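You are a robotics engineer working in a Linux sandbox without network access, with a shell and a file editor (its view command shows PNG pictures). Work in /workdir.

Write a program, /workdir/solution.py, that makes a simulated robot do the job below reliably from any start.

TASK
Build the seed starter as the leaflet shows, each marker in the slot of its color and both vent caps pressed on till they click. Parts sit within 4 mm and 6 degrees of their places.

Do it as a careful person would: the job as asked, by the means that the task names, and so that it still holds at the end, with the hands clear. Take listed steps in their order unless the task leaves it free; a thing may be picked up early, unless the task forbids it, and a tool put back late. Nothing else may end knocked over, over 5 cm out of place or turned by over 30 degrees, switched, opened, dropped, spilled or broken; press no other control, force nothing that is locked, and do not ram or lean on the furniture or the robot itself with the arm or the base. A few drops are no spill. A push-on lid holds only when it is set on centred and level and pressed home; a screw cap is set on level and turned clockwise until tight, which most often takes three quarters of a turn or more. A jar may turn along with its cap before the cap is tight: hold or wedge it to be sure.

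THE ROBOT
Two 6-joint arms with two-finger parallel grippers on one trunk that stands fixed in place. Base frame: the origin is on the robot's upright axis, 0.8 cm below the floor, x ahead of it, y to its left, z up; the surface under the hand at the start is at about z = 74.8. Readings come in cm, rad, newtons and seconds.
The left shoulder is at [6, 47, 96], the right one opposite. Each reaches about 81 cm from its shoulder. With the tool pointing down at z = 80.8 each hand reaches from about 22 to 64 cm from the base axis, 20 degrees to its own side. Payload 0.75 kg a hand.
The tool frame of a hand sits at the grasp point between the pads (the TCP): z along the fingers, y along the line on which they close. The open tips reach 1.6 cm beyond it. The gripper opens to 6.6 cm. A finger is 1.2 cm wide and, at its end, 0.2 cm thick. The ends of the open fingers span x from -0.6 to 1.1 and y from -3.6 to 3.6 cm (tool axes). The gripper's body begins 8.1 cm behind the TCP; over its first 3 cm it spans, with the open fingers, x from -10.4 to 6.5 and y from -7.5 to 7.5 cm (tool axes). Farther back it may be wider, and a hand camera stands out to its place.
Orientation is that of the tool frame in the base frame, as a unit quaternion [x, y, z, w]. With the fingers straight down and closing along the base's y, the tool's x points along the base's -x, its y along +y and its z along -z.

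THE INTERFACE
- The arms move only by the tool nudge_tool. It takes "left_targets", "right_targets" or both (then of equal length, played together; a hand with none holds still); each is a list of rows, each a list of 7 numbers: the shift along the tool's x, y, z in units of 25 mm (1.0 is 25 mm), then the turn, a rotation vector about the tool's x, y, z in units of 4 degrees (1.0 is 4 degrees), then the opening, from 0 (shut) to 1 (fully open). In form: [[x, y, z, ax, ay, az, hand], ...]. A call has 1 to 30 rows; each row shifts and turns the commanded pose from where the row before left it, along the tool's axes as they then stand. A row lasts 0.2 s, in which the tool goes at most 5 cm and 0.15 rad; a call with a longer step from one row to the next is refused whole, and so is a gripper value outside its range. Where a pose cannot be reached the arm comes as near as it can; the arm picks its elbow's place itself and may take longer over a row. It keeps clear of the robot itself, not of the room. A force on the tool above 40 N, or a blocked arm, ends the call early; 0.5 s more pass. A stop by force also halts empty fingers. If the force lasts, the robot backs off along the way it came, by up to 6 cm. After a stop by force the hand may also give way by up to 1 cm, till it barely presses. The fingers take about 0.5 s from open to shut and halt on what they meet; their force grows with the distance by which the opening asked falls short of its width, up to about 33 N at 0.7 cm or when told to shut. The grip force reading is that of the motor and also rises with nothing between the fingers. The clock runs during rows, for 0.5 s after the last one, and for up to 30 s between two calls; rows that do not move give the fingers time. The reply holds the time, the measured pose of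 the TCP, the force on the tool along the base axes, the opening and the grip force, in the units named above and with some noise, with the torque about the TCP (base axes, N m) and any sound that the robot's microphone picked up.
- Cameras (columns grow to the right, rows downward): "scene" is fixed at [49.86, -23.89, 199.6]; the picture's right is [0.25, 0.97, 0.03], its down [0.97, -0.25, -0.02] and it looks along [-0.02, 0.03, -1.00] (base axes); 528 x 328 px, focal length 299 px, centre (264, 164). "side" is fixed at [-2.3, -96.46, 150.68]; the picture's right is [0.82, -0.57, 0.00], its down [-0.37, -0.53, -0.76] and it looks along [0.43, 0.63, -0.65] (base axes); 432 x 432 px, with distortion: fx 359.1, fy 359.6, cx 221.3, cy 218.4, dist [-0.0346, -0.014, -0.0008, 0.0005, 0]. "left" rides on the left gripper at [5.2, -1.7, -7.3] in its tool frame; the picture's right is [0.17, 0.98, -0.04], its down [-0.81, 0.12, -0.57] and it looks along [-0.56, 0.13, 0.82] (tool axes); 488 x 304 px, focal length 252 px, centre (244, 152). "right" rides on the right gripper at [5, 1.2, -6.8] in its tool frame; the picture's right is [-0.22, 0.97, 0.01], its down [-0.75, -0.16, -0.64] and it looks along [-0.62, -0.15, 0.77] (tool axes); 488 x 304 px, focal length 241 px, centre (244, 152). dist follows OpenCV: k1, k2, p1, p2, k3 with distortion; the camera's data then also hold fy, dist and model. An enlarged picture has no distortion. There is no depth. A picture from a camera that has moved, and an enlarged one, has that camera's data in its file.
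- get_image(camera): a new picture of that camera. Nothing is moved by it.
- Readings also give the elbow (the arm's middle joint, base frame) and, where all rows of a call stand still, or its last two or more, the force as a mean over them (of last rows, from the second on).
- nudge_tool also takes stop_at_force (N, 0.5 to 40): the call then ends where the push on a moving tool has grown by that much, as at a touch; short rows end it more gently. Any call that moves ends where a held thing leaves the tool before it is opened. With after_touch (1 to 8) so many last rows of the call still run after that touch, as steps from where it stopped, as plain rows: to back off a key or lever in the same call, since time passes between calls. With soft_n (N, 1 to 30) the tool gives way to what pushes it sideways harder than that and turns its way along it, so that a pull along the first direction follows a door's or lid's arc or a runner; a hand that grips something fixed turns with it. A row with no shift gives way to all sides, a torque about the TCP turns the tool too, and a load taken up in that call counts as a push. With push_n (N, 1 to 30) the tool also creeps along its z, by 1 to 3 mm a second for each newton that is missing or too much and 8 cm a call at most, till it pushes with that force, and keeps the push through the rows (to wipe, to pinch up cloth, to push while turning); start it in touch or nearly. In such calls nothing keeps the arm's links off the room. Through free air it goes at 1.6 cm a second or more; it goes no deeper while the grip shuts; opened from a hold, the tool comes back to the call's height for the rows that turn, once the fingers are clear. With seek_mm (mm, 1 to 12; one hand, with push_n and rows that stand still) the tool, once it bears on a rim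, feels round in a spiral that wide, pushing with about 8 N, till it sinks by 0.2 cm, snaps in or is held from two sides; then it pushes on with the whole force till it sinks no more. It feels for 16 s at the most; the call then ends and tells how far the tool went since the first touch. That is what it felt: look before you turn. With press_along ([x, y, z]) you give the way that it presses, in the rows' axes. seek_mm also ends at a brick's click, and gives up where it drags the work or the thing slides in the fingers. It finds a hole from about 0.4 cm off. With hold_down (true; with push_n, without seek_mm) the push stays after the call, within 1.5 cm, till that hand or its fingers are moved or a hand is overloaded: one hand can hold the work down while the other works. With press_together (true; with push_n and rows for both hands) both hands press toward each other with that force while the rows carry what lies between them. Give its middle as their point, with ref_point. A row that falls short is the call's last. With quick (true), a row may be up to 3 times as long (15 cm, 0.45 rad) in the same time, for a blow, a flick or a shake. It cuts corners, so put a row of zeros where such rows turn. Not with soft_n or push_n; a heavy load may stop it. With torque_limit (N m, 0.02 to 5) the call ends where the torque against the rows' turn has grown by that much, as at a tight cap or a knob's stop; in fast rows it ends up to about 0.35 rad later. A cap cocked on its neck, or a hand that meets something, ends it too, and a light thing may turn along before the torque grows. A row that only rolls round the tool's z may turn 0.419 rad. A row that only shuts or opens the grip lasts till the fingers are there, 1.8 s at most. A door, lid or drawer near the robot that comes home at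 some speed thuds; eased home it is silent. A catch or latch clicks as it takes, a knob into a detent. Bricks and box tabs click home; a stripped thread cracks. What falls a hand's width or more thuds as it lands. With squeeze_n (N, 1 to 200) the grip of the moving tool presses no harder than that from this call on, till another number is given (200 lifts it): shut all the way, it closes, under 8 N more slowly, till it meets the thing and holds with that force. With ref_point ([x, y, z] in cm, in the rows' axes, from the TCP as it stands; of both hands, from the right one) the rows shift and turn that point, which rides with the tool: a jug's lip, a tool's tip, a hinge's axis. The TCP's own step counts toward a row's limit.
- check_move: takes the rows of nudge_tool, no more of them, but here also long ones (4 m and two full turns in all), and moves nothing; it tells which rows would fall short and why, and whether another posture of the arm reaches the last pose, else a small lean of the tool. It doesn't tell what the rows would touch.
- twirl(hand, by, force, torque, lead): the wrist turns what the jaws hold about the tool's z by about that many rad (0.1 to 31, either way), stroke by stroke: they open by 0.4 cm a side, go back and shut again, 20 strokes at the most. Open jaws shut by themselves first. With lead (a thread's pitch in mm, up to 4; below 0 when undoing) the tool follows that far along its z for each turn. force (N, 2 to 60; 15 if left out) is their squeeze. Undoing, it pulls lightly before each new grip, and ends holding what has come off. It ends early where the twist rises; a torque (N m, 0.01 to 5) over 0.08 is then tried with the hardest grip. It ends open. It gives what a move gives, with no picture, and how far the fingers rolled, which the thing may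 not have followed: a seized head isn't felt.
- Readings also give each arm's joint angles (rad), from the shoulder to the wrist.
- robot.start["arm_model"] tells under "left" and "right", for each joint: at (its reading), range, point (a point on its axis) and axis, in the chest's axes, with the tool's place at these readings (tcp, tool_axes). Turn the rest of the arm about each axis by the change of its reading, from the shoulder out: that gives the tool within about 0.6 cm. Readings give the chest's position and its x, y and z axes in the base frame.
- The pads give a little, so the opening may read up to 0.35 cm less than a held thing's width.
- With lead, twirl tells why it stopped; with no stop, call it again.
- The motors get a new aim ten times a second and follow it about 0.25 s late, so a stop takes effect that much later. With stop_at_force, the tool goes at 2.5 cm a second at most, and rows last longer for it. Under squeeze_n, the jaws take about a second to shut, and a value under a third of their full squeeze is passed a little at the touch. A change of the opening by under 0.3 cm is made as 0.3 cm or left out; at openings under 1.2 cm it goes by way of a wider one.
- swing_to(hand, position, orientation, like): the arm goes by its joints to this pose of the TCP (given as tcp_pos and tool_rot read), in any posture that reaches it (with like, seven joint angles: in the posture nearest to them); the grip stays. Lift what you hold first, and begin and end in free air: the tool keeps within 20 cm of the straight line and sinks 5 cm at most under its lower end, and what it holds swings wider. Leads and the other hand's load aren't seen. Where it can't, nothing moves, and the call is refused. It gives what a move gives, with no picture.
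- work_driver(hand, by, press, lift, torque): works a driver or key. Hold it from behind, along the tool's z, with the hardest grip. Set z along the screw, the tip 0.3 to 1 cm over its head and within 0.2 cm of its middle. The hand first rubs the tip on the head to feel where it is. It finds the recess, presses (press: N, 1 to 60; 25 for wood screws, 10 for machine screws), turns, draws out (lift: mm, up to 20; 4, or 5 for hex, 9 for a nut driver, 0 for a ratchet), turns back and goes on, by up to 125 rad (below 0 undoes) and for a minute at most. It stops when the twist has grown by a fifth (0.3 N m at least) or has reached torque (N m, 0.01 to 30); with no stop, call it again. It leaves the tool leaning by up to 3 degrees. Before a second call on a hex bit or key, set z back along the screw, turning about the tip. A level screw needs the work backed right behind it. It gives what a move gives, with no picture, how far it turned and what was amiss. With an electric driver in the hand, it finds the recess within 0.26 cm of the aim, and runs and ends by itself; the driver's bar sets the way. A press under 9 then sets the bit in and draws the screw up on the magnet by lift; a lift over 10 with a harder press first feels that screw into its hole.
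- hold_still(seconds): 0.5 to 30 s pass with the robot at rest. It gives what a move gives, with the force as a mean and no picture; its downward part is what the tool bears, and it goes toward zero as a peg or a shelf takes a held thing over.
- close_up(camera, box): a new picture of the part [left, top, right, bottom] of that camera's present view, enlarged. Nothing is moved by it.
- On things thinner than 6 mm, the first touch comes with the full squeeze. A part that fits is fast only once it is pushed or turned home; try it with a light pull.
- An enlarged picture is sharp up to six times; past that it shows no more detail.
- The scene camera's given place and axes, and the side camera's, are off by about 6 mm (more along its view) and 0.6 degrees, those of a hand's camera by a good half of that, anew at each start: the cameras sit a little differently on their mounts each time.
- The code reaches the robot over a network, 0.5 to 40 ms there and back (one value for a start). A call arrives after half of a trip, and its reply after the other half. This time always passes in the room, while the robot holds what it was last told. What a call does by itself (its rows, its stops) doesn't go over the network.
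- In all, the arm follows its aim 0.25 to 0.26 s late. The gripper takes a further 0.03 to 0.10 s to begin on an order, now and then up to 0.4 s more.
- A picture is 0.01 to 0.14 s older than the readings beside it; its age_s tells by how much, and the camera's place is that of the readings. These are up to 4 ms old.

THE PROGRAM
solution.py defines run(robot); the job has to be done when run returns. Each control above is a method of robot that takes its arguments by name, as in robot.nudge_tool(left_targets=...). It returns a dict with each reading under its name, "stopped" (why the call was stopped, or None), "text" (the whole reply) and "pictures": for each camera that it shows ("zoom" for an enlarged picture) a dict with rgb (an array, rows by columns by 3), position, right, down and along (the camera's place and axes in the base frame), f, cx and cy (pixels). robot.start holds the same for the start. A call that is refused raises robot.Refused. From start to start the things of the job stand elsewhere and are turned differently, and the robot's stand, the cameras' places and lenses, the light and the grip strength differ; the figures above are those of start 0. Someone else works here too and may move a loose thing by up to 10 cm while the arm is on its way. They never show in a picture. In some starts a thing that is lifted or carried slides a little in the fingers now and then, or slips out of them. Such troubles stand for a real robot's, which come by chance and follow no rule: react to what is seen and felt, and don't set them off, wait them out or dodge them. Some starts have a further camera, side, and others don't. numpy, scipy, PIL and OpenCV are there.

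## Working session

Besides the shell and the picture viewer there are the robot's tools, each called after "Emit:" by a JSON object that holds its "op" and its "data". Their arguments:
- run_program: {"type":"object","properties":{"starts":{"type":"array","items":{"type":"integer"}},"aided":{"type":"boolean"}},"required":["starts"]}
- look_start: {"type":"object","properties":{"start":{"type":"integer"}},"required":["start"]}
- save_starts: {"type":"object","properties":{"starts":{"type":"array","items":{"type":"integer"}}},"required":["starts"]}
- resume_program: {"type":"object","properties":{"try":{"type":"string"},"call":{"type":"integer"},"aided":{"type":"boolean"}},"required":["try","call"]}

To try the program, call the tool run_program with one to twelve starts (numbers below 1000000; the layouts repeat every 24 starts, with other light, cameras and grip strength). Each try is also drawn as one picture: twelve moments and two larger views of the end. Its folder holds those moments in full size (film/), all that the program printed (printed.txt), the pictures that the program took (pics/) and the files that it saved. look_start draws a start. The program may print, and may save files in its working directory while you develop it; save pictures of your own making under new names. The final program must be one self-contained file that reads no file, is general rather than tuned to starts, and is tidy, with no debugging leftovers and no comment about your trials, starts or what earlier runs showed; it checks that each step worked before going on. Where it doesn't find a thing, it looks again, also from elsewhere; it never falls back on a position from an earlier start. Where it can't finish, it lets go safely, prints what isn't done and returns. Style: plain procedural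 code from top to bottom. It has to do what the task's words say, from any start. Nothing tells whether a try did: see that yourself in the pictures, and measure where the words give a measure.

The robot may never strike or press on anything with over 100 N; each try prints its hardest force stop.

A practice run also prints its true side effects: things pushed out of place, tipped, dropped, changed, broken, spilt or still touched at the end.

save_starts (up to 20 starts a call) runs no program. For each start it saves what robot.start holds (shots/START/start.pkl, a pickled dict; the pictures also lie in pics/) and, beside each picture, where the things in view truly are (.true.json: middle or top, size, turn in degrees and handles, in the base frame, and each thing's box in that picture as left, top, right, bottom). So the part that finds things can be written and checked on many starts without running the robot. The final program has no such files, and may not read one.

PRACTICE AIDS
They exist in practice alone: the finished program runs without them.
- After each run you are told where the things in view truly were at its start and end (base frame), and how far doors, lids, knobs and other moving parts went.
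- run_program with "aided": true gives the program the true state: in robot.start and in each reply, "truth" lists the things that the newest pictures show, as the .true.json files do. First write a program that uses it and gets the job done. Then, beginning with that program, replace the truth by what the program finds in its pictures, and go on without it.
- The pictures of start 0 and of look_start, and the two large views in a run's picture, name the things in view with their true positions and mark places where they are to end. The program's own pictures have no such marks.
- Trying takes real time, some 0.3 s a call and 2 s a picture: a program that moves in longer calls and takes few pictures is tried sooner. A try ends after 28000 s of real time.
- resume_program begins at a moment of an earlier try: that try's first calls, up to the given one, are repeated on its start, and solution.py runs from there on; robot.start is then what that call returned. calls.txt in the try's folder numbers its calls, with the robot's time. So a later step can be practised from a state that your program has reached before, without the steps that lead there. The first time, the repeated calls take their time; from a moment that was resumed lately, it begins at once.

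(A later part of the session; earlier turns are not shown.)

```bash
cd /workdir && wc -l src/*.py && cat src/a_motion.py
```

```text
  252 src/a_motion.py
  143 src/b_shapes.py
  189 src/c_vision.py
  171 src/d_survey.py
  266 src/e_plan.py
   28 src/z_log.py
 1049 total
"""Builds the seed starter: legs, deck, pots, markers, dome and vent caps go onto the reservoir in that order.

Lengths are in cm, angles in rad; a pose is a 4 x 4 matrix in the base frame unless said otherwise.
"""
import itertools

import cv2
import numpy as np
from scipy.optimize import least_squares, linear_sum_assignment
from scipy.spatial.transform import Rotation

# ---------------------------------------------------------------- poses

UP = np.array([0.0, 0.0, 1.0])


def unit(v):
    v = np.asarray(v, float)
    return v / (np.linalg.norm(v, axis=-1, keepdims=True) + 1e-12)


def size(v):
    return np.linalg.norm(v, axis=-1)


def wrap(angle, period=2 * np.pi):
    return (angle + period / 2) % period - period / 2


def pose(shift=(0, 0, 0), turn=(0, 0, 0)):
    T = np.eye(4)
    T[:3, :3] = cv2.Rodrigues(np.array(turn, float))[0]
    T[:3, 3] = shift
    return T


def swivel(angle, axis=2):
    """Poses turned about one axis, as many as there are angles."""
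    T = np.tile(np.eye(4), np.shape(angle) + (1, 1))
    i, j = (axis + 1) % 3, (axis + 2) % 3
    T[..., i, i] = T[..., j, j] = np.cos(angle)
    T[..., j, i], T[..., i, j] = np.sin(angle), -np.sin(angle)
    return T


def flat(x, y, z, yaw=0.0):
    x, y, z, yaw = np.broadcast_arrays(x, y, z, yaw)
    T = swivel(yaw)
    T[..., :3, 3] = np.stack([x, y, z], -1)
    return T


def inv(T):
    return np.linalg.inv(T)


def carry(T, points):
    return np.asarray(points, float) @ T[:3, :3].T + T[:3, 3]


def carry_all(poses, points):
    return points @ np.swapaxes(poses[..., :3, :3], -1, -2) + poses[..., None, :3, 3]


def turn_of(T):
    return Rotation.from_matrix(T[..., :3, :3]).as_rotvec()


def twist(T):
    return np.concatenate([T[..., :3, 3], turn_of(T)], -1)


def yaw_of(T):
    return np.arctan2(T[1, 0] - T[0, 1], T[0, 0] + T[1, 1])


def tilt_of(T):
    return np.arccos(np.clip(T[..., 2, 2], -1, 1))


def raised(T, height):
    return flat(0, 0, height) @ T


def hand_pose(point, yaw, lean=0.0):
    """Tool pose with level jaws; the fingers point down and, by lean, toward the heading yaw."""
    return flat(*point, yaw) @ swivel(np.pi - lean, 1)


# ---------------------------------------------------------------- arms

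# Angles of an arm: heading, slope of the upper arm, bend of the elbow, roll, pitch and spin of the hand.
LOWEST = np.array([-2.6, -1.2, 0.3, -2.3, 0.22, -2.85])
HIGHEST = np.array([2.6, 1.38, 2.7, 2.3, 2.1, 2.85])
# How far an arm may be from its readings: joint offsets, sag, shift of the shoulder, shift and turn of the tool.
ARM_DOUBT = np.array([0.03] * 5 + [0.1] + [0.02] * 4 + [0.3] * 3 + [0.15] * 3 + [0.01] * 3)
FULL_OPENING = 6.6


def make_arm(robot, side):
    model = robot.start["arm_model"][side]
    shoulder, elbow, wrist = np.array(model["point"])[[1, 3, 5]]
    arm = {"robot": robot, "side": side, "shoulder": shoulder + robot.start["chest position"],
           "links": size([elbow - shoulder, wrist - elbow, model["tcp"] - wrist]),
           "errors": np.zeros(len(ARM_DOUBT)), "play": np.array([5, 14, 8, 2, 2, 5]) / 1000,
           "opening": FULL_OPENING, "load": None, "parked": False}
    take_readings(arm, robot.start)
    arm["aim"] = arm["q"]
    return arm


def forward(arm, q):
    upper, fore, hand = (pose(length * UP) for length in arm["links"])
    q = np.moveaxis(q, -1, 0)
    return (pose(arm["shoulder"]) @ swivel(q[0]) @ swivel(q[1], 1) @ upper @ swivel(q[2], 1) @ fore
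            @ swivel(q[3]) @ swivel(q[4], 1) @ hand @ swivel(q[5]))


def inverse(arm, T, least_bend=0.0):
    """Angles for tool poses, elbow up. Out of reach, the arm points toward the pose with the least bend."""
    upper, fore, hand = arm["links"]
    x, y, z = np.moveaxis(T[..., :3, 3] - hand * T[..., :3, 2] - arm["shoulder"], -1, 0)
    heading = np.arctan2(y, x)
    bend = np.arccos(np.clip((x * x + y * y + z * z - upper ** 2 - fore ** 2) / (2 * upper * fore), -1, np.cos(least_bend)))
    slope = np.arctan2(np.hypot(x, y), z) - np.arctan2(fore * np.sin(bend), upper + fore * np.cos(bend))
    M = swivel(-slope - bend, 1) @ swivel(-heading) @ T
    return np.stack([heading, slope, bend, np.arctan2(M[..., 1, 2], M[..., 0, 2]), tilt_of(M),
                     np.arctan2(M[..., 2, 1], -M[..., 2, 0])], -1)


def burden(q):
    """The pull of gravity on each joint, 1 at its worst."""
    _, slope, bend, roll, pitch, _ = np.moveaxis(q, -1, 0)
    out, rise = np.sin(slope + bend), np.cos(slope + bend)
    return np.stack([0 * out, 0.6 * np.sin(slope) + 0.4 * out, out, -out * np.sin(roll) * np.sin(pitch),
                     out * np.cos(roll) * np.cos(pitch) + rise * np.sin(pitch), 0 * out], -1)


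def joint_errors(q, errors):
    return errors[:6] + burden(q) * np.r_[0, errors[6:10], 0]


def tool_at(arm, q=None, errors=None):
    """Where the tool truly is when the motors read q."""
    q, errors = arm["q"] if q is None else q, arm["errors"] if errors is None else errors
    return pose(errors[10:13]) @ forward(arm, q + joint_errors(q, errors)) @ pose(errors[13:16], errors[16:19])


def angles_for(arm, T, least_bend=0.0):
    errors = arm["errors"]
    q = inverse(arm, pose(-errors[10:13]) @ T @ inv(pose(errors[13:16], errors[16:19])), least_bend)
    return q - joint_errors(q - joint_errors(q, errors), errors)


def lead(arm, q, direction):
    """How far the motors' aim has to run ahead of joints that are to move in the given directions."""
    load = burden(q)
    return load * [0, -0.026, -0.006, 0, 0, 0] + direction * arm["play"] * np.where(np.arange(6) == 1, load / 0.85, 1)


def take_readings(arm, reply):
    side = arm["side"]
    arm["q"] = inverse(arm, pose(reply[side + "_tcp_pos"], Rotation.from_quat(reply[side + "_tool_rot"]).as_rotvec()))
    arm["width"] = reply[side + "_width"]
    arm["force"] = np.array(reply.get(side + "_mean force", reply[side + "_force"]))


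def send(arm, aims, **options):
    """Lead the motors' aim through these angles, one row each. Tells whether all rows ran."""
    rows, last = [], forward(arm, arm["aim"])
    for T in forward(arm, np.array(aims)):
        step = twist(inv(last) @ T)
        for left in range(int(max(size(step[:3]) / 4.9, size(step[3:]) / 0.145)) + 1, 0, -1):
            step = twist(inv(last) @ T) / left
            rows.append([*(step[:3] / 2.5).tolist(), *(np.degrees(step[3:]) / 4).tolist(), float(arm["opening"] / FULL_OPENING)])
            last = last @ pose(step[:3], step[3:])
    arm["heard"], arm["parked"] = "", False
    for first in range(0, len(rows), 30):
        reply = arm["robot"].nudge_tool(**{arm["side"] + "_targets": rows[first:first + 30]}, **options)
        take_readings(arm, reply)
        arm["heard"] += reply["text"].lower()
        if reply["stopped"] or "out of reach" in reply["text"]:
            arm["aim"] = arm["q"] + lead(arm, arm["q"], 0)
            return False
    arm["aim"] = aims[-1]
    return True


def follow(arm, path, touching=False):
    """Take the joints through a path of angles, allowing for their friction."""
    at, aim, direction, aims = arm["q"], arm["aim"], np.zeros(6), []
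    for q in path:
        moving = abs(q - at) > 0.0015
        direction, at = np.where(moving, np.sign(q - at), direction), np.where(moving, q, at)
        aim = np.where(direction != 0, q + lead(arm, q, direction), aim)
        aims.append(aim)
    done = send(arm, aims + [aim])
    if not touching:
        arm["aim"] = np.clip(arm["aim"], arm["q"] + lead(arm, arm["q"], -1), arm["q"] + lead(arm, arm["q"], 1))
    return done


def line(start, goal, count=12):
    shares = np.linspace(0, 1, count)[:, None]
    poses = np.tile(start, (count, 1, 1))
    poses[:, :3, :3] = start[:3, :3] @ Rotation.from_rotvec(shares * turn_of(inv(start) @ goal)).as_matrix()
    poses[:, :3, 3] += shares * (goal[:3, 3] - start[:3, 3])
    return poses


def paced(arm, poses, stride):
    """Angles, row by row, that pass through the poses at up to stride cm a row with a gentle start and end."""
    angles = np.clip(angles_for(arm, poses, LOWEST[2]), LOWEST - 0.1, HIGHEST + 0.03)
    steps = twist(inv(poses[:-1]) @ poses[1:])
    run = np.r_[0, np.cumsum(np.maximum(size(steps[:, :3]), 30 * np.maximum(size(steps[:, 3:]), 0.6 * abs(np.diff(angles, axis=0)).max(1))))]
    speeds = [1.0]
    while sum(speeds) * stride / 3 < run[-1]:
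        count = len(speeds) + 1
        speeds = [min(k + 1, count - k, 3) for k in range(count)]
    at = np.cumsum(speeds) / sum(speeds) * run[-1]
    return list(np.column_stack([np.interp(at, run, column) for column in angles.T]))


def glide(arm, *goals, stride=1.5, touching=False):
    """Move the tool in straight lines from goal to goal."""
    stops = [tool_at(arm), *goals]
    return follow(arm, [q for a, b in zip(stops, stops[1:]) for q in paced(arm, line(a, b), stride)], touching)


def settle(arm, goal, tolerance=0.13):
    for _ in range(4):
        miss = twist(inv(goal) @ tool_at(arm))
        if size(miss[:3]) < tolerance and size(miss[3:]) < tolerance / 8:
            break
        glide(arm, goal)


def set_grip(arm, opening, squeeze=200):
    arm["opening"] = min(opening, FULL_OPENING)
    send(arm, [arm["aim"]] * 4, squeeze_n=squeeze)


def measure_play(arm):
    """Rock all joints to and fro to learn how much motion their friction swallows."""
    middle, lags = arm["aim"], []
    for direction in (1, -1, 1):
        send(arm, [middle + direction * 0.01 * k for k in (1, 2, 3, 4, 4)])
        lags.append(arm["aim"] - arm["q"])
    expected = lead(arm, middle, 1) - lead(arm, middle, -1)
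    arm["play"][:3] *= np.clip(((lags[0] + lags[2]) / 2 - lags[1]) / expected, 0.5, 1.8)[:3]
```

```bash
cd /workdir && cat src/b_shapes.py src/z_log.py
```

```text
# ---------------------------------------------------------------- the parts, as convex pieces

# A tone is a colour to compare with, and how much lightness counts in that.
TONES = {
    "pale": ((190, 215, 255), 0.0), "white": ((255, 255, 255), 1.0), "dark": ((0, 0, 0), 1.0),
    "bright": ((900, 850, 600), 1.0), "green": ((0, 110, 45), 0.0), "clay": ((200, 55, 25), 0.2),
    "red": ((200, 0, 5), 0.0), "yellow": ((225, 210, 0), 0.0), "lime": ((30, 190, 15), 0.0),
    "orange": ((250, 110, 0), 0.0), "pink": ((255, 130, 220), 0.0), "blue": ((20, 90, 240), 0.0),
}
COLOURS = ("red", "yellow", "lime", "orange", "pink", "blue")
SOCKETS = [(x, y) for x in (-10.78, 10.78) for y in (-3.6, 3.6)]
HOLES = [(x, y) for y in (3.6, -3.6) for x in (-6.8, 0.0, 6.8)]
SLOTS = [(x, y) for y in (7.18, -7.18) for x in (-6.8, 0.0, 6.8)]
RINGS = [(-7.5, 0.0), (7.5, 0.0)]
RACK_PITCH, RACK_FLOOR = 4.2, 0.8


def piece(corners, tone, rank=1, facing=None, through=0):
    """A piece hides edges of no higher rank (rank 0 hides none); with facing, only seen from that side.

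    With through, the piece is one mouth of a hole and shows only inside the piece that many places on.
    """
    return {"corners": np.asarray(corners, float), "tone": tone, "rank": rank, "facing": facing, "through": through}


def moved(shape, T, scale=1.0):
    return [dict(part, corners=carry(T, part["corners"] * scale),
                 facing=None if part["facing"] is None else T[:3, :3] @ part["facing"]) for part in shape]


def lathe(*profile):
    angles = np.linspace(0, 2 * np.pi, 36, endpoint=False)
    return np.array([(r * np.cos(a), r * np.sin(a), z) for r, z in profile for a in angles])


def block(half_x, half_y, heights, x=0.0, y=0.0, rounding=0.0):
    corners = []
    for sx, sy, z in itertools.product((1, -1), (1, -1), heights):
        for a in np.linspace(0, np.pi / 2, 4 if rounding else 1):
            corners.append((x + sx * (half_x - rounding + rounding * np.cos(a)), y + sy * (half_y - rounding + rounding * np.sin(a)), z))
        corners += [(x + sx * u, y + sy * half_y, z) for u in np.arange(1.2, half_x - 1.5, 2.4)]
        corners += [(x + sx * half_x, y + sy * v, z) for v in np.arange(1.2, half_y - 1.5, 2.4)]
    return np.array(corners)


def finger_shape(width):
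    return [piece([(x, side * (width / 2 + y), 1.6) for x in (-0.2, 0.82) for y in (0.045, 0.22)]
                  + [(x, side * (width / 2 + y), -4.0) for x in (-2.43, 1.77) for y in (0.71, 3.19)], "dark") for side in (1, -1)]


def socket_shape():
    return [piece(lathe((1.15, 1.74)), "bright"), piece(lathe((0.74, 1.74)), "dark", 2)]


def hole_shape():
    return [piece(lathe((2.37, 0.0)), "bright", 0, through=1), piece(lathe((2.37, 0.5)), "bright", 0, through=-1)]


def slot_shape(colour):
    return [piece(block(2.21, 0.61, [0.5]), colour), piece(block(0.96, 0.5, [0.5, 1.68], rounding=0.08), colour),
            piece(block(0.655, 0.2, [1.68]), "dark", 2)]


def ring_shape():
    return [piece(lathe((1.1, 7.25), (1.1, 8.05)), "green"),
            piece(lathe((0.84, 7.25)), "pale", 2, through=1), piece(lathe((0.84, 8.05)), "pale", 2, through=-1)]


def spread(shapes, places):
    return [part for shape, (x, y) in zip(shapes, places) for part in moved(shape, flat(x, y, 0))]


def reservoir_shape():
    outline = np.vstack([block(12.7, 9.2, [0], rounding=1.0), block(13.02, 9.53, [2.45], rounding=1.3), block(12.85, 9.36, [2.8], rounding=1.15)])
    walls = [piece(block(0.1, 9.0, [1.0, 2.85], x=side * 12.4), None, 3, (side, 0, 0)) for side in (1, -1)]
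    walls += [piece(block(12.5, 0.1, [1.0, 2.85], y=side * 8.9), None, 3, (0, side, 0)) for side in (1, -1)]
    return [piece(outline, "green", 0), piece(block(9.2, 7.0, [0.32]), "white", 0)] + walls + spread([socket_shape()] * 4, SOCKETS)


def deck_shape(colours):
    return ([piece(block(12.5, 9.0, [0, 1.1]), "dark", 0), piece(block(2.5, 0.4, [0.5, 2.6]), None, 3)]
            + spread([hole_shape()] * 6, HOLES) + spread(map(slot_shape, colours), SLOTS))


def dome_shape():
    handle = np.vstack([block(2.17, 0.75, [7.35, 9.3], rounding=0.3), block(1.97, 0.55, [7.25, 9.5], rounding=0.15)])
    return [piece(handle, "green"), piece(block(12.0, 8.5, [0, 7.05], rounding=0.6), "pale", 0)] + spread([ring_shape()] * 2, RINGS)


def leg_shape():
    return [piece(lathe((0.65, 0), (0.7, 0.05), (0.7, 3.95), (0.65, 4.0)), "pale"), piece(lathe((0.42, 3.7), (0.42, 4.6), (0.15, 5.2)), "pale")]


def pot_shape():
    return [piece(lathe((1.85, 0), (2.25, 4.78)), "clay"), piece(lathe((2.5, 4.78), (2.5, 6.2)), "clay"),
            piece(lathe((2.25, 6.2)), "dark", 2)]


def marker_shape(colour):
    return [piece(block(0.6, 0.15, [0, 3.6]), colour), piece(block(1.5, 0.15, [3.4, 5.6]), colour)]


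def cap_shape():
    return [piece(lathe((1.6, 0), (1.6, 1.25), (1.48, 1.4)), "pale"), piece(lathe((1.48, 1.4)), "white", 2)]


def shape_of(world, thing):
    kind = thing["kind"]
    if kind == "deck":
        shape = deck_shape(thing["colours"])
    elif kind == "marker":
        shape = marker_shape(thing["colour"])
    else:
        shape = {"reservoir": reservoir_shape, "dome": dome_shape, "leg": leg_shape, "pot": pot_shape, "cap": cap_shape}[kind]()
    return moved(shape, np.eye(4), world["scale"])


# The room that each part takes up, as convex lumps.
LUMPS = {
    "reservoir": [block(12.7, 9.2, [0, 0.3])] + [block(0.3, 9.4, [0, 2.8], x=x) for x in (-12.7, 12.7)]
    + [block(12.9, 0.3, [0, 2.8], y=y) for y in (-9.2, 9.2)] + [lathe((1.15, 0), (1.15, 1.74)) + (x, y, 0) for x, y in SOCKETS],
    "deck": [block(12.5, 9.0, [0, 0.5]), block(2.5, 0.4, [0, 2.6])] + [block(0.96, 0.5, [0, 1.68], x, y) for x, y in SLOTS],
    "dome": [block(12.0, 8.5, [0, 7.25]), block(2.2, 0.75, [7.25, 9.5])],
    "rack": [block(12.8, 2.2, [0, 0.8]), block(11.8, 0.8, [0, 2.3])],
    "leg": [lathe((0.7, 0), (0.7, 4.0), (0.2, 5.2))[::6]],
    "pot": [lathe((1.85, 0), (2.5, 4.8), (2.5, 6.2))[::3]],
    "marker": [np.vstack([block(0.6, 0.15, [0]), block(1.5, 0.15, [3.4, 5.6])])],
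    "cap": [lathe((1.6, 0), (1.6, 1.4))[::4]],
}
# The ways in which a small part can rest on a level top, about its middle: standing first.
RESTS = {
    "leg": [np.eye(4), pose((-2.4, 0, 0.7), (0, np.pi / 2, 0))],
    "pot": [np.eye(4), pose((-3.3, 0, 1.83), (0, np.pi / 2 - 0.135, 0))],
    "cap": [np.eye(4)],
    "marker": [pose((0, 3.4, 0.15), (np.pi / 2, 0, 0))],
}


def sized(world, T):
    """A pose within a part, for the size that the parts have."""
    return flat(*T[:3, 3] * (world["scale"] - 1)) @ T




import pickle as _pickle, time as _time, traceback as _tb
class _Logged:
    def __init__(s, robot):
        s.r = robot; s.start = robot.start; s.Refused = robot.Refused; s.log = []; s.notes = []
    def __getattr__(s, name):
        def f(**kw):
            t = _time.time()
            try: r = getattr(s.r, name)(**kw)
            except s.Refused as e:
                s.log.append(dict(name=name, kw=kw, refused=str(e))); raise
            rec = {k: v for k, v in r.items() if k != 'pictures'}
            rec['pictures'] = {c: {a: b for a, b in p.items() if a != 'rgb'} for c, p in r.get('pictures', {}).items()}
            s.log.append(dict(name=name, kw=kw, r=rec, dt=_time.time() - t))
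            return r
        return f
    def note(s, *a):
        s.notes.append((len(s.log),) + a)
_run = run
def run(robot):
    L = _Logged(robot)
    try: _run(L)
    except Exception:
        print(_tb.format_exc()[-1200:])
    finally:
        st = dict(robot.start); st['pictures'] = {c: dict(p) for c, p in st['pictures'].items()}
        _pickle.dump(dict(log=L.log, notes=L.notes, start=st), open('log.pkl', 'wb'))
```

```bash
cd /workdir && cat src/c_vision.py
```

```text
# ---------------------------------------------------------------- fitting shapes to pictures

SHARP_EDGE = 0.06


def make_picture(data):
    u, _, vt = np.linalg.svd(np.column_stack([data["right"], data["down"], data["along"]]))
    place = pose(data["position"])
    place[:3, :3] = u @ vt
    rgb = np.asarray(data["rgb"], np.float32)
    return {"rgb": rgb, "hue": colour_space(cv2.GaussianBlur(rgb, (0, 0), 0.7)), "tones": {}, "screens": [],
            "f": data["f"], "centre": np.array([data["cx"], data["cy"]]) - 0.5, "read": place, "place": place}


def colour_space(rgb):
    """Red against green, yellow against blue, and a little lightness, all in logarithms."""
    return np.log(np.asarray(rgb, np.float32) + 12) @ np.float32([[1, 0.4, 0.15], [-1, 0.4, 0.15], [0, -0.8, 0.15]])


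def likeness(picture, tone):
    if tone not in picture["tones"]:
        colour, weight = TONES[tone]
        picture["tones"][tone] = -np.linalg.norm((picture["hue"] - colour_space(colour)) * np.float32([1, 1, weight]), axis=-1)
    return picture["tones"][tone]


def project(picture, points):
    seen = carry(inv(picture["place"]), points)
    return picture["centre"] + picture["f"] * seen[..., :2] / np.maximum(seen[..., 2:], 0.3)


def ray_hit(picture, pixels, height):
    rays = np.insert((np.asarray(pixels, float) - picture["centre"]) / picture["f"], 2, 1, axis=-1) @ picture["place"][:3, :3].T
    return picture["place"][:3, 3] + rays * (height - picture["place"][2, 3]) / rays[..., 2:]


def sample(image, pixels):
    pixels = pixels.astype(np.float32)
    return cv2.remap(image, pixels[..., 0], pixels[..., 1], cv2.INTER_LINEAR, borderMode=cv2.BORDER_REPLICATE)


def within(picture, pixels, margin=3):
    return ((pixels > margin) & (pixels < np.array(picture["rgb"].shape[1::-1]) - 1 - margin)).all(-1)


def silhouette(picture, T, corners):
    """Outline of a convex piece: its corners in order, their pixels, and the outward normals of its sides."""
    corners = corners[carry(inv(picture["place"]) @ T, corners)[:, 2] > 0.8]
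    if len(corners) < 3:
        return None
    pixels = project(picture, carry(T, corners))
    order = cv2.convexHull(pixels.astype(np.float32), returnPoints=False)[:, 0]
    sides = np.roll(pixels[order], -1, 0) - pixels[order]
    return corners[order], pixels[order], unit(sides[:, ::-1] * [1, -1])


def outside(outline, pixels):
    return (pixels @ outline[2].T - (outline[1] * outline[2]).sum(1)).max(-1)


def hide(picture, shape, T):
    """Note that this shape stands in front of whatever else is sought in the picture."""
    picture["screens"] += filter(None, (silhouette(picture, T, part["corners"]) for part in shape))


def trace(picture, shape, T, spacing=5.0):
    """Points along the visible edges of a shape: place in the shape, pixel, outward normal, index of the piece."""
    outlines = [silhouette(picture, T, part["corners"]) for part in shape]
    eye = carry(inv(T), picture["place"][:3, 3])
    found = [(np.zeros((0, 3)), np.zeros((0, 2)), np.zeros((0, 2)), np.zeros(0, int))]
    for index, (part, outline) in enumerate(zip(shape, outlines)):
        if outline is None or part["tone"] is None:
            continue
        corners, pixels, normals = outline
        run = np.r_[0, np.cumsum(np.linalg.norm(np.roll(pixels, -1, 0) - pixels, axis=1))]
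        count = int(np.clip(run[-1] / spacing, 10, 400))
        at = np.interp((np.arange(count) + 0.5) / count * run[-1], run, np.arange(len(run)))
        side = np.minimum(at.astype(int), len(corners) - 1)
        points = corners[side] + (np.roll(corners, -1, 0) - corners)[side] * (at - side)[:, None]
        pixels = project(picture, carry(T, points))
        keep = within(picture, pixels)
        if not keep.any():
            continue
        for other, cover in zip(shape, outlines):
            if other is not part and cover is not None and other["rank"] >= max(part["rank"], 1) and not other["through"]:
                if other["facing"] is None or (eye - other["corners"][0]) @ other["facing"] > 0:
                    keep &= outside(cover, pixels) > 0.7
        if part["through"] and outlines[index + part["through"]] is not None:
            keep &= outside(outlines[index + part["through"]], pixels) < 0.2
        for screen in picture["screens"]:
            keep &= outside(screen, pixels) > picture["f"] / 100
        found.append((points[keep], pixels[keep], normals[side][keep], np.full(keep.sum(), index)))
    return [np.concatenate(column) for column in zip(*found)]


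def find_edges(picture, shape, pixels, normals, pieces, reach):
    """How far out along each normal the piece's tone ends, and how sharply."""
    steps = np.arange(-reach - 2.5, reach + 2.6, 0.5)
    lines = pixels[:, None] + steps[:, None] * normals[:, None]
    tones = np.array([part["tone"] for part in shape])[pieces]
    profile = np.zeros(lines.shape[:2], np.float32)
    for tone in set(tones):
        profile[tones == tone] = sample(likeness(picture, tone), lines[tones == tone])
    fall = profile[:, 2:-8] - profile[:, 8:-2]
    best = np.argmax(np.sqrt(np.maximum(fall, 0)) * np.exp(-0.4 * (steps[5:-5] / reach) ** 2), axis=1)
    rows, near = np.arange(len(best)), best[:, None] + np.arange(11)
    colours = sample(picture["rgb"], lines[rows[:, None], near])
    change = (np.diff(colours, axis=1) * unit(colours[:, 8] - colours[:, 2])[:, None]).sum(-1).clip(1e-3) ** 2
    return (change * (steps[near[:, :-1]] + 0.25)).sum(1) / change.sum(1), fall[rows, best]


def fit(pictures, shape, T, slack, reaches=(6, 3, 2), guess=None):
    """Pull a shape's edges onto the pictures. slack: how far it may be from guess, along and about its own axes."""
    guess = T if guess is None else guess
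    prior = np.diag(np.array(slack, float) ** -2)
    result = {"pose": T, "share": 0.0, "count": 0, "weight": np.zeros((6, 6))}
    for reach in reaches:
        slopes, gaps, widths, falls = [], [], [], []
        for picture in pictures:
            points, pixels, normals, pieces = trace(picture, shape, T)
            if len(points):
                view = inv(picture["place"]) @ T
                seen = carry(view, points)
                zoom = picture["f"] / seen[:, 2]
                gap, fall = find_edges(picture, shape, pixels, normals, pieces, round(reach * max(1, np.median(zoom) / 35)))
                push = np.c_[normals, -(normals * seen[:, :2]).sum(1) / seen[:, 2]] * zoom[:, None] @ view[:3, :3]
                slopes.append(np.c_[push, np.cross(points, push)])
                gaps.append(gap), widths.append(0.4 + 0.012 * zoom), falls.append(fall)
        if sum(map(len, gaps)) < 8:
            return dict(result, share=0.0, count=0)
        slopes, gaps, widths, falls = map(np.concatenate, (slopes, gaps, widths, falls))
        sharp = np.clip(falls / SHARP_EDGE - 0.5, 0, 1)
        step = np.zeros(6)
        for loose in (reach, reach / 2, reach / 3, reach / 4):
            miss = (gaps - slopes @ step) / widths
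            trust = sharp / (1 + (miss / max(1.0, loose)) ** 2) ** 1.5 / widths ** 2
            trust *= min(0.5, 40 / (sharp.sum() + 1))
            weight = slopes.T @ (slopes * trust[:, None])
            step = np.linalg.solve(weight + prior, slopes.T @ (trust * gaps) + prior @ twist(inv(T) @ guess))
        T = T @ pose(step[:3], step[3:])
        matched = (abs(miss) < 2) & (falls > SHARP_EDGE)
        result = {"pose": T, "share": matched.mean(), "count": matched.sum(), "weight": weight}
    return result


def search(picture, shape, T, radius, turns=(0.0,), axis=2):
    """Coarse search: slide the shape by up to radius across one of its axes and try some turns about that axis."""
    view = inv(picture["place"]) @ T
    points = trace(picture, shape, T, 12)[0]
    middle = points.mean(0) if len(points) else shape[0]["corners"].mean(0)
    zoom = picture["f"] / np.linalg.norm(carry(view, middle))
    count = int(np.clip(radius * zoom / 1.5, 2, 14))
    blur = max(1, round(0.6 * radius * zoom / count))
    grid = np.mgrid[-count:count + 1, -count:count + 1].reshape(2, -1).T / count
    grid = grid[(grid ** 2).sum(1) < 1.1]
    shifts = np.insert(grid * radius, axis, 0, axis=1) @ T[:3, :3].T
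    slopes = {}
    for tone in {part["tone"] for part in shape} - {None}:
        if (tone, blur) not in picture["tones"]:
            soft = cv2.GaussianBlur(likeness(picture, tone), (0, 0), blur)
            picture["tones"][tone, blur] = np.dstack(np.gradient(soft)[::-1]) * np.float32(-2.5 * blur)
        slopes[tone] = picture["tones"][tone, blur]
    best, best_score = T, 0.0
    for turn in turns:
        turned = T @ swivel(turn, axis)
        points, _, normals, pieces = trace(picture, shape, turned, 12)
        if len(points) < 6:
            continue
        pixels = project(picture, carry(turned, points)[:, None] + shifts)
        tones = np.array([part["tone"] for part in shape])[pieces]
        fall = np.zeros(pixels.shape[:2])
        for tone in set(tones):
            fall[tones == tone] = (sample(slopes[tone], pixels[tones == tone]) * normals[tones == tone, None]).sum(-1)
        score = (fall / (abs(fall) + 0.15) * within(picture, pixels)).mean(0) * (1 - 0.15 * (grid ** 2).sum(1))
        if score.max() > best_score:
            best, best_score = pose(shifts[score.argmax()]) @ turned, score.max()
    return best


def locate(pictures, shape, T, slack, radius=0.0, turns=(0.0,), axis=2, pivot=None):
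    """Find a shape near the pose T. Search and slack go by the axes of the pivot, which is T if left out."""
    pivot = T if pivot is None else pivot
    local = inv(pivot) @ T
    shape = moved(shape, local)
    start = search(pictures[0], shape, pivot, radius, turns, axis) if radius else pivot
    found = fit(pictures, shape, start, slack, guess=pivot)
    return dict(found, pose=found["pose"] @ local)
```

```bash
cd /workdir && cat src/d_survey.py
```

```text
# ---------------------------------------------------------------- finding everything from above

CORNER, EXTENT, DOTS = np.array([12.0, -85.0]), (78, 150), 10
HUE_ANGLES = {"red": 0.05, "orange": 1.0, "yellow": 1.75, "lime": 3.05, "blue": -2.2, "pink": -1.2}


def top_view(tiles, table):
    """Join pictures taken from one place into one that looks straight down, with DOTS pixels to a cm of the table."""
    eye = tiles[0]["place"][:3, 3]
    x, y = np.mgrid[:EXTENT[0] * DOTS, :EXTENT[1] * DOTS].astype(np.float32) / DOTS
    ground = np.dstack([x + CORNER[0], y + CORNER[1], np.full_like(x, table)])
    rgb = np.zeros(ground.shape, np.float32)
    for tile in tiles:
        pixels = project(tile, ground)
        shown = within(tile, pixels, 0)
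        rgb[shown] = sample(tile["rgb"], pixels)[shown]
    cy, cx = 0.5 + DOTS * (eye[:2] - CORNER)
    return make_picture({"rgb": rgb, "position": eye, "right": (0, 1, 0), "down": (1, 0, 0), "along": -UP,
                         "f": DOTS * (eye[2] - table), "cx": cx, "cy": cy})


def patches(mask, least_area):
    contours = cv2.findContours(mask, cv2.RETR_EXTERNAL, cv2.CHAIN_APPROX_SIMPLE)[0]
    return [contour for contour in contours if cv2.contourArea(contour) > least_area * DOTS ** 2]


def contrast_maps(view):
    """How much paler, darker and greener than the table each pixel is, and where the table is."""
    hue = view["hue"]
    middle = (slice(23 * DOTS, 56 * DOTS, 4), slice(30 * DOTS, 125 * DOTS, 4))
    wood = np.median(hue[middle][view["rgb"][middle].min(-1) > 0], axis=0)
    toward_white = np.array([0, -0.05]) - wood[:2]
    pale = (hue[..., :2] - wood[:2]) @ np.float32(toward_white / (toward_white @ toward_white))
    dark = wood[2] - hue[..., 2]
    plain = (abs(pale + 0.2) < 0.65) & (abs(hue[..., 0] - wood[0]) < 0.13) & (abs(dark) < 0.25)
    plain = cv2.morphologyEx(plain.astype(np.uint8), cv2.MORPH_OPEN, np.ones((9, 9)))
    top = np.vstack(patches(plain, 40))
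    view["table"] = cv2.dilate(cv2.fillConvexPoly(np.zeros_like(plain), cv2.convexHull(top), 1), np.ones((41, 41))) > 0
    view["dark"], view["plain"] = dark, plain
    view["paper"] = (pale > 0.4) & (dark < 0.1)
    view["pale"] = (0.7 * pale.clip(0, 1) * np.clip(3 - 10 * dark, 0, 1) + (3 * (cv2.blur(dark, (45, 45)) - dark)).clip(-0.1, 0.3))
    view["green"] = np.clip(2.5 * (min(wood[0] - 0.1, -0.03) - hue[..., 0]), 0, 1)
    view["clay"] = np.maximum(4 * (hue[..., 0] - wood[0] - 0.1), 4 * dark * (hue[..., 0] > wood[0] - 0.08)).clip(0, 1)


def peaks(image, allowed, radius, count):
    """Pixels at which blobs of about this radius stand out most."""
    small = cv2.resize(image.astype(np.float32), None, fx=0.5, fy=0.5, interpolation=cv2.INTER_AREA)
    spots = cv2.GaussianBlur(small, (0, 0), 0.3 * radius * DOTS) - cv2.GaussianBlur(small, (0, 0), 0.8 * radius * DOTS)
    rows, columns = np.nonzero((spots == cv2.dilate(spots, np.ones((11, 11)))) & allowed[::2, ::2] & (spots > 0.02))
    return (2.0 * np.c_[columns, rows] + 0.5)[np.argsort(-spots[rows, columns])[:count]]


def covered(view, lumps, T):
    mask = np.zeros(view["rgb"].shape[:2], np.uint8)
    for corners in lumps:
        cv2.fillConvexPoly(mask, cv2.convexHull(np.int32(project(view, carry(T, corners)).round())), 1)
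    return mask


def frame_guesses(world, view, kind):
    """Rough poses and sizes: the reservoir shows as a frame with one big hole, the deck as one with six small ones."""
    least, most, number = (180, 330, 1) if kind == "reservoir" else (10, 22, 6)
    guesses = []
    for level in (0.1, 0.15, 0.22, 0.3):
        frame = view["dark"] + (kind == "reservoir") * view["green"] / 2 > level
        contours, tree = cv2.findContours(np.uint8(frame), cv2.RETR_CCOMP, cv2.CHAIN_APPROX_SIMPLE)
        holes = [(tree[0, k, 3], contour) for k, contour in enumerate(contours)
                 if tree[0, k, 3] >= 0 and least < cv2.contourArea(contour) / DOTS ** 2 < most]
        for _, group in itertools.groupby(holes, key=lambda hole: hole[0]):
            group = [contour for _, contour in group]
            if abs(len(group) - number) <= 1:
                a, b, c, _ = ray_hit(view, cv2.boxPoints(cv2.minAreaRect(np.vstack(group))), world["table"])
                along = max(b - a, c - b, key=size)
                if 15.5 < size(along) < 21.5:
                    guesses.append((flat(*(a + c) / 2, np.arctan2(along[1], along[0])), size(along) / 18.7))
    return guesses


def find_scale(world, view):
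    """The size of the parts: a model of the wrong size fits the reservoir only above or below the table."""
    best, height = (0, None), view["place"][2, 3]
    for guess, scale in frame_guesses(world, view, "reservoir"):
        found = locate([view], moved(reservoir_shape(), np.eye(4), scale), guess, (3, 3, 5, 0.002, 0.002, 0.1))
        if found["share"] > 0.4:
            best = max(best, (found["count"], scale * (height - world["table"]) / (height - found["pose"][2, 3])))
    return best[1]


def find_frame(world, view, thing):
    shape = shape_of(world, thing)
    finds = [locate([view], shape, guess @ swivel(turn), (1, 1, 0.3, 0.002, 0.002, 0.1), 1.5, np.arange(-0.09, 0.1, 0.03))
             for guess, _ in frame_guesses(world, view, thing["kind"]) for turn in (0, np.pi)]
    return max((found for found in finds if found["share"] > 0.4), key=lambda found: found["count"], default=None)


def find_dome(world, view, free):
    shape, lid = shape_of(world, {"kind": "dome"}), 9 * world["scale"]
    finds = [locate([view], shape, flat(*ray_hit(view, pixel, world["table"] + lid) - lid * UP), (1, 1, 0.2, 0.002, 0.002, 9),
                    2.6, np.arange(-1.6, 1.6, 0.04)) for pixel in peaks(view["green"] * free, free, 1.3, 8)]
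    return max((found for found in finds if found["share"] > 0.5), key=lambda found: found["count"], default=None)


def find_leaflet(world, view, free):
    """Corners of the leaflet as they show on the table."""
    paper = cv2.morphologyEx(np.uint8(view["paper"] & free), cv2.MORPH_OPEN, np.ones((5, 5)))
    ahead = project(view, np.array([76, -10, world["table"]])).tolist()
    sheet = max(patches(paper, 80), key=lambda patch: cv2.pointPolygonTest(patch, ahead, True), default=None)
    return None if sheet is None else ray_hit(view, cv2.convexHull(sheet)[:, 0], world["table"])


def colour_maps(view, colours):
    """For each marker colour, how far each pixel stands out from its surroundings toward that hue."""
    change = (view["hue"] - colour_space(cv2.medianBlur(view["rgb"].astype(np.uint8), 41)))[..., :2]
    angle, strength = np.arctan2(change[..., 1], change[..., 0]), size(change)
    strength = strength ** 2 / (strength ** 2 + 0.25 ** 2)
    return {colour: np.float32(strength * np.exp(-(wrap(angle - HUE_ANGLES[colour]) / 0.6) ** 2)) for colour in colours}


def find_rack(world, view, free, colours):
    """The pose of the rack, and the number of the holder in which each colour stands, if it is there."""
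    scale = world["scale"]
    level = world["table"] + (RACK_FLOOR + 4.5) * scale
    maps = {colour: cv2.blur(cv2.dilate(image * free, np.ones((5, 5))), (3, 3)) for colour, image in colour_maps(view, colours).items()}
    anchors = [ray_hit(view, pixel, level) for colour in colours for pixel in peaks(maps[colour], free, 1.0, 2)]
    best_score, best = 0.0, None
    for anchor, yaw, holder in itertools.product(anchors, np.arange(0, np.pi, 0.025), range(6)):
        along = np.array([np.cos(yaw), np.sin(yaw), 0]) * scale
        steps = (np.arange(6)[:, None] - holder) * RACK_PITCH + np.linspace(-1.4, 1.4, 7)
        pixels = project(view, anchor + steps[..., None] * along)
        fits = np.sqrt([abs(sample(maps[colour], pixels).mean(1)) for colour in colours])
        rows, holders = linear_sum_assignment(-fits)
        if fits[rows, holders].sum() > best_score:
            best_score = fits[rows, holders].sum()
            middle = anchor + (2.5 - holder) * RACK_PITCH * along
            best = flat(*middle[:2], world["table"], yaw), {colours[r]: (h, fits[r, h]) for r, h in zip(rows, holders)}
    return best


def find_small(world, view, free, image, things, radius):
    """Try each kind of thing, in each way that it can rest, on the blobs of an image. Best finds first."""
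    finds = []
    free = free & (cv2.blur(np.float32(view["plain"]), (121, 121)) > 0.2)
    for pixel in np.vstack([peaks(image, free, share * radius, 25) for share in (0.8, 0.45)]):
        if any(found["score"] > 0.5 and found["mask"][int(pixel[1]), int(pixel[0])] for found in finds):
            continue
        tries = []
        for thing in things:
            shape = shape_of(world, thing)
            for rest in RESTS[thing["kind"]]:
                rest, lying = sized(world, rest), tilt_of(rest) > 1
                middle = carry(rest, LUMPS[thing["kind"]][0])[:, 2].max() / 2
                spot = flat(*ray_hit(view, pixel, world["table"] + middle) - middle * UP)
                found = locate([view], shape, spot @ rest, (1, 1, 0.05, 0.002, 0.002, 9 if lying else 0.002), radius,
                               np.arange(0, 6.2, 0.26) if lying else (0.0,), pivot=spot)
                inner = covered(view, [part["corners"] for part in shape], found["pose"])
                near = cv2.dilate(inner, np.ones((11, 11)))
                contrast = max(0.0, 0.05 + cv2.mean(image, inner)[0] - cv2.mean(image, near - inner)[0])
                on_table = 0.1 + cv2.mean(view["plain"], cv2.dilate(near, np.ones((41, 41))) - near)[0]
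                score = found["share"] * (contrast * on_table) ** 0.2 * (0.85 if lying else 1)
                tries.append(dict(thing, pose=found["pose"], score=score, mask=inner))
        finds.append(max(tries, key=lambda found: found["score"]))
    kept, taken = [], np.zeros(image.shape, np.uint8)
    for found in sorted(finds, key=lambda found: -found["score"]):
        mask = found.pop("mask")
        if found["score"] > 0.3 and cv2.mean(taken, mask)[0] < 0.4:
            kept.append(found)
            taken |= mask
    return kept
```

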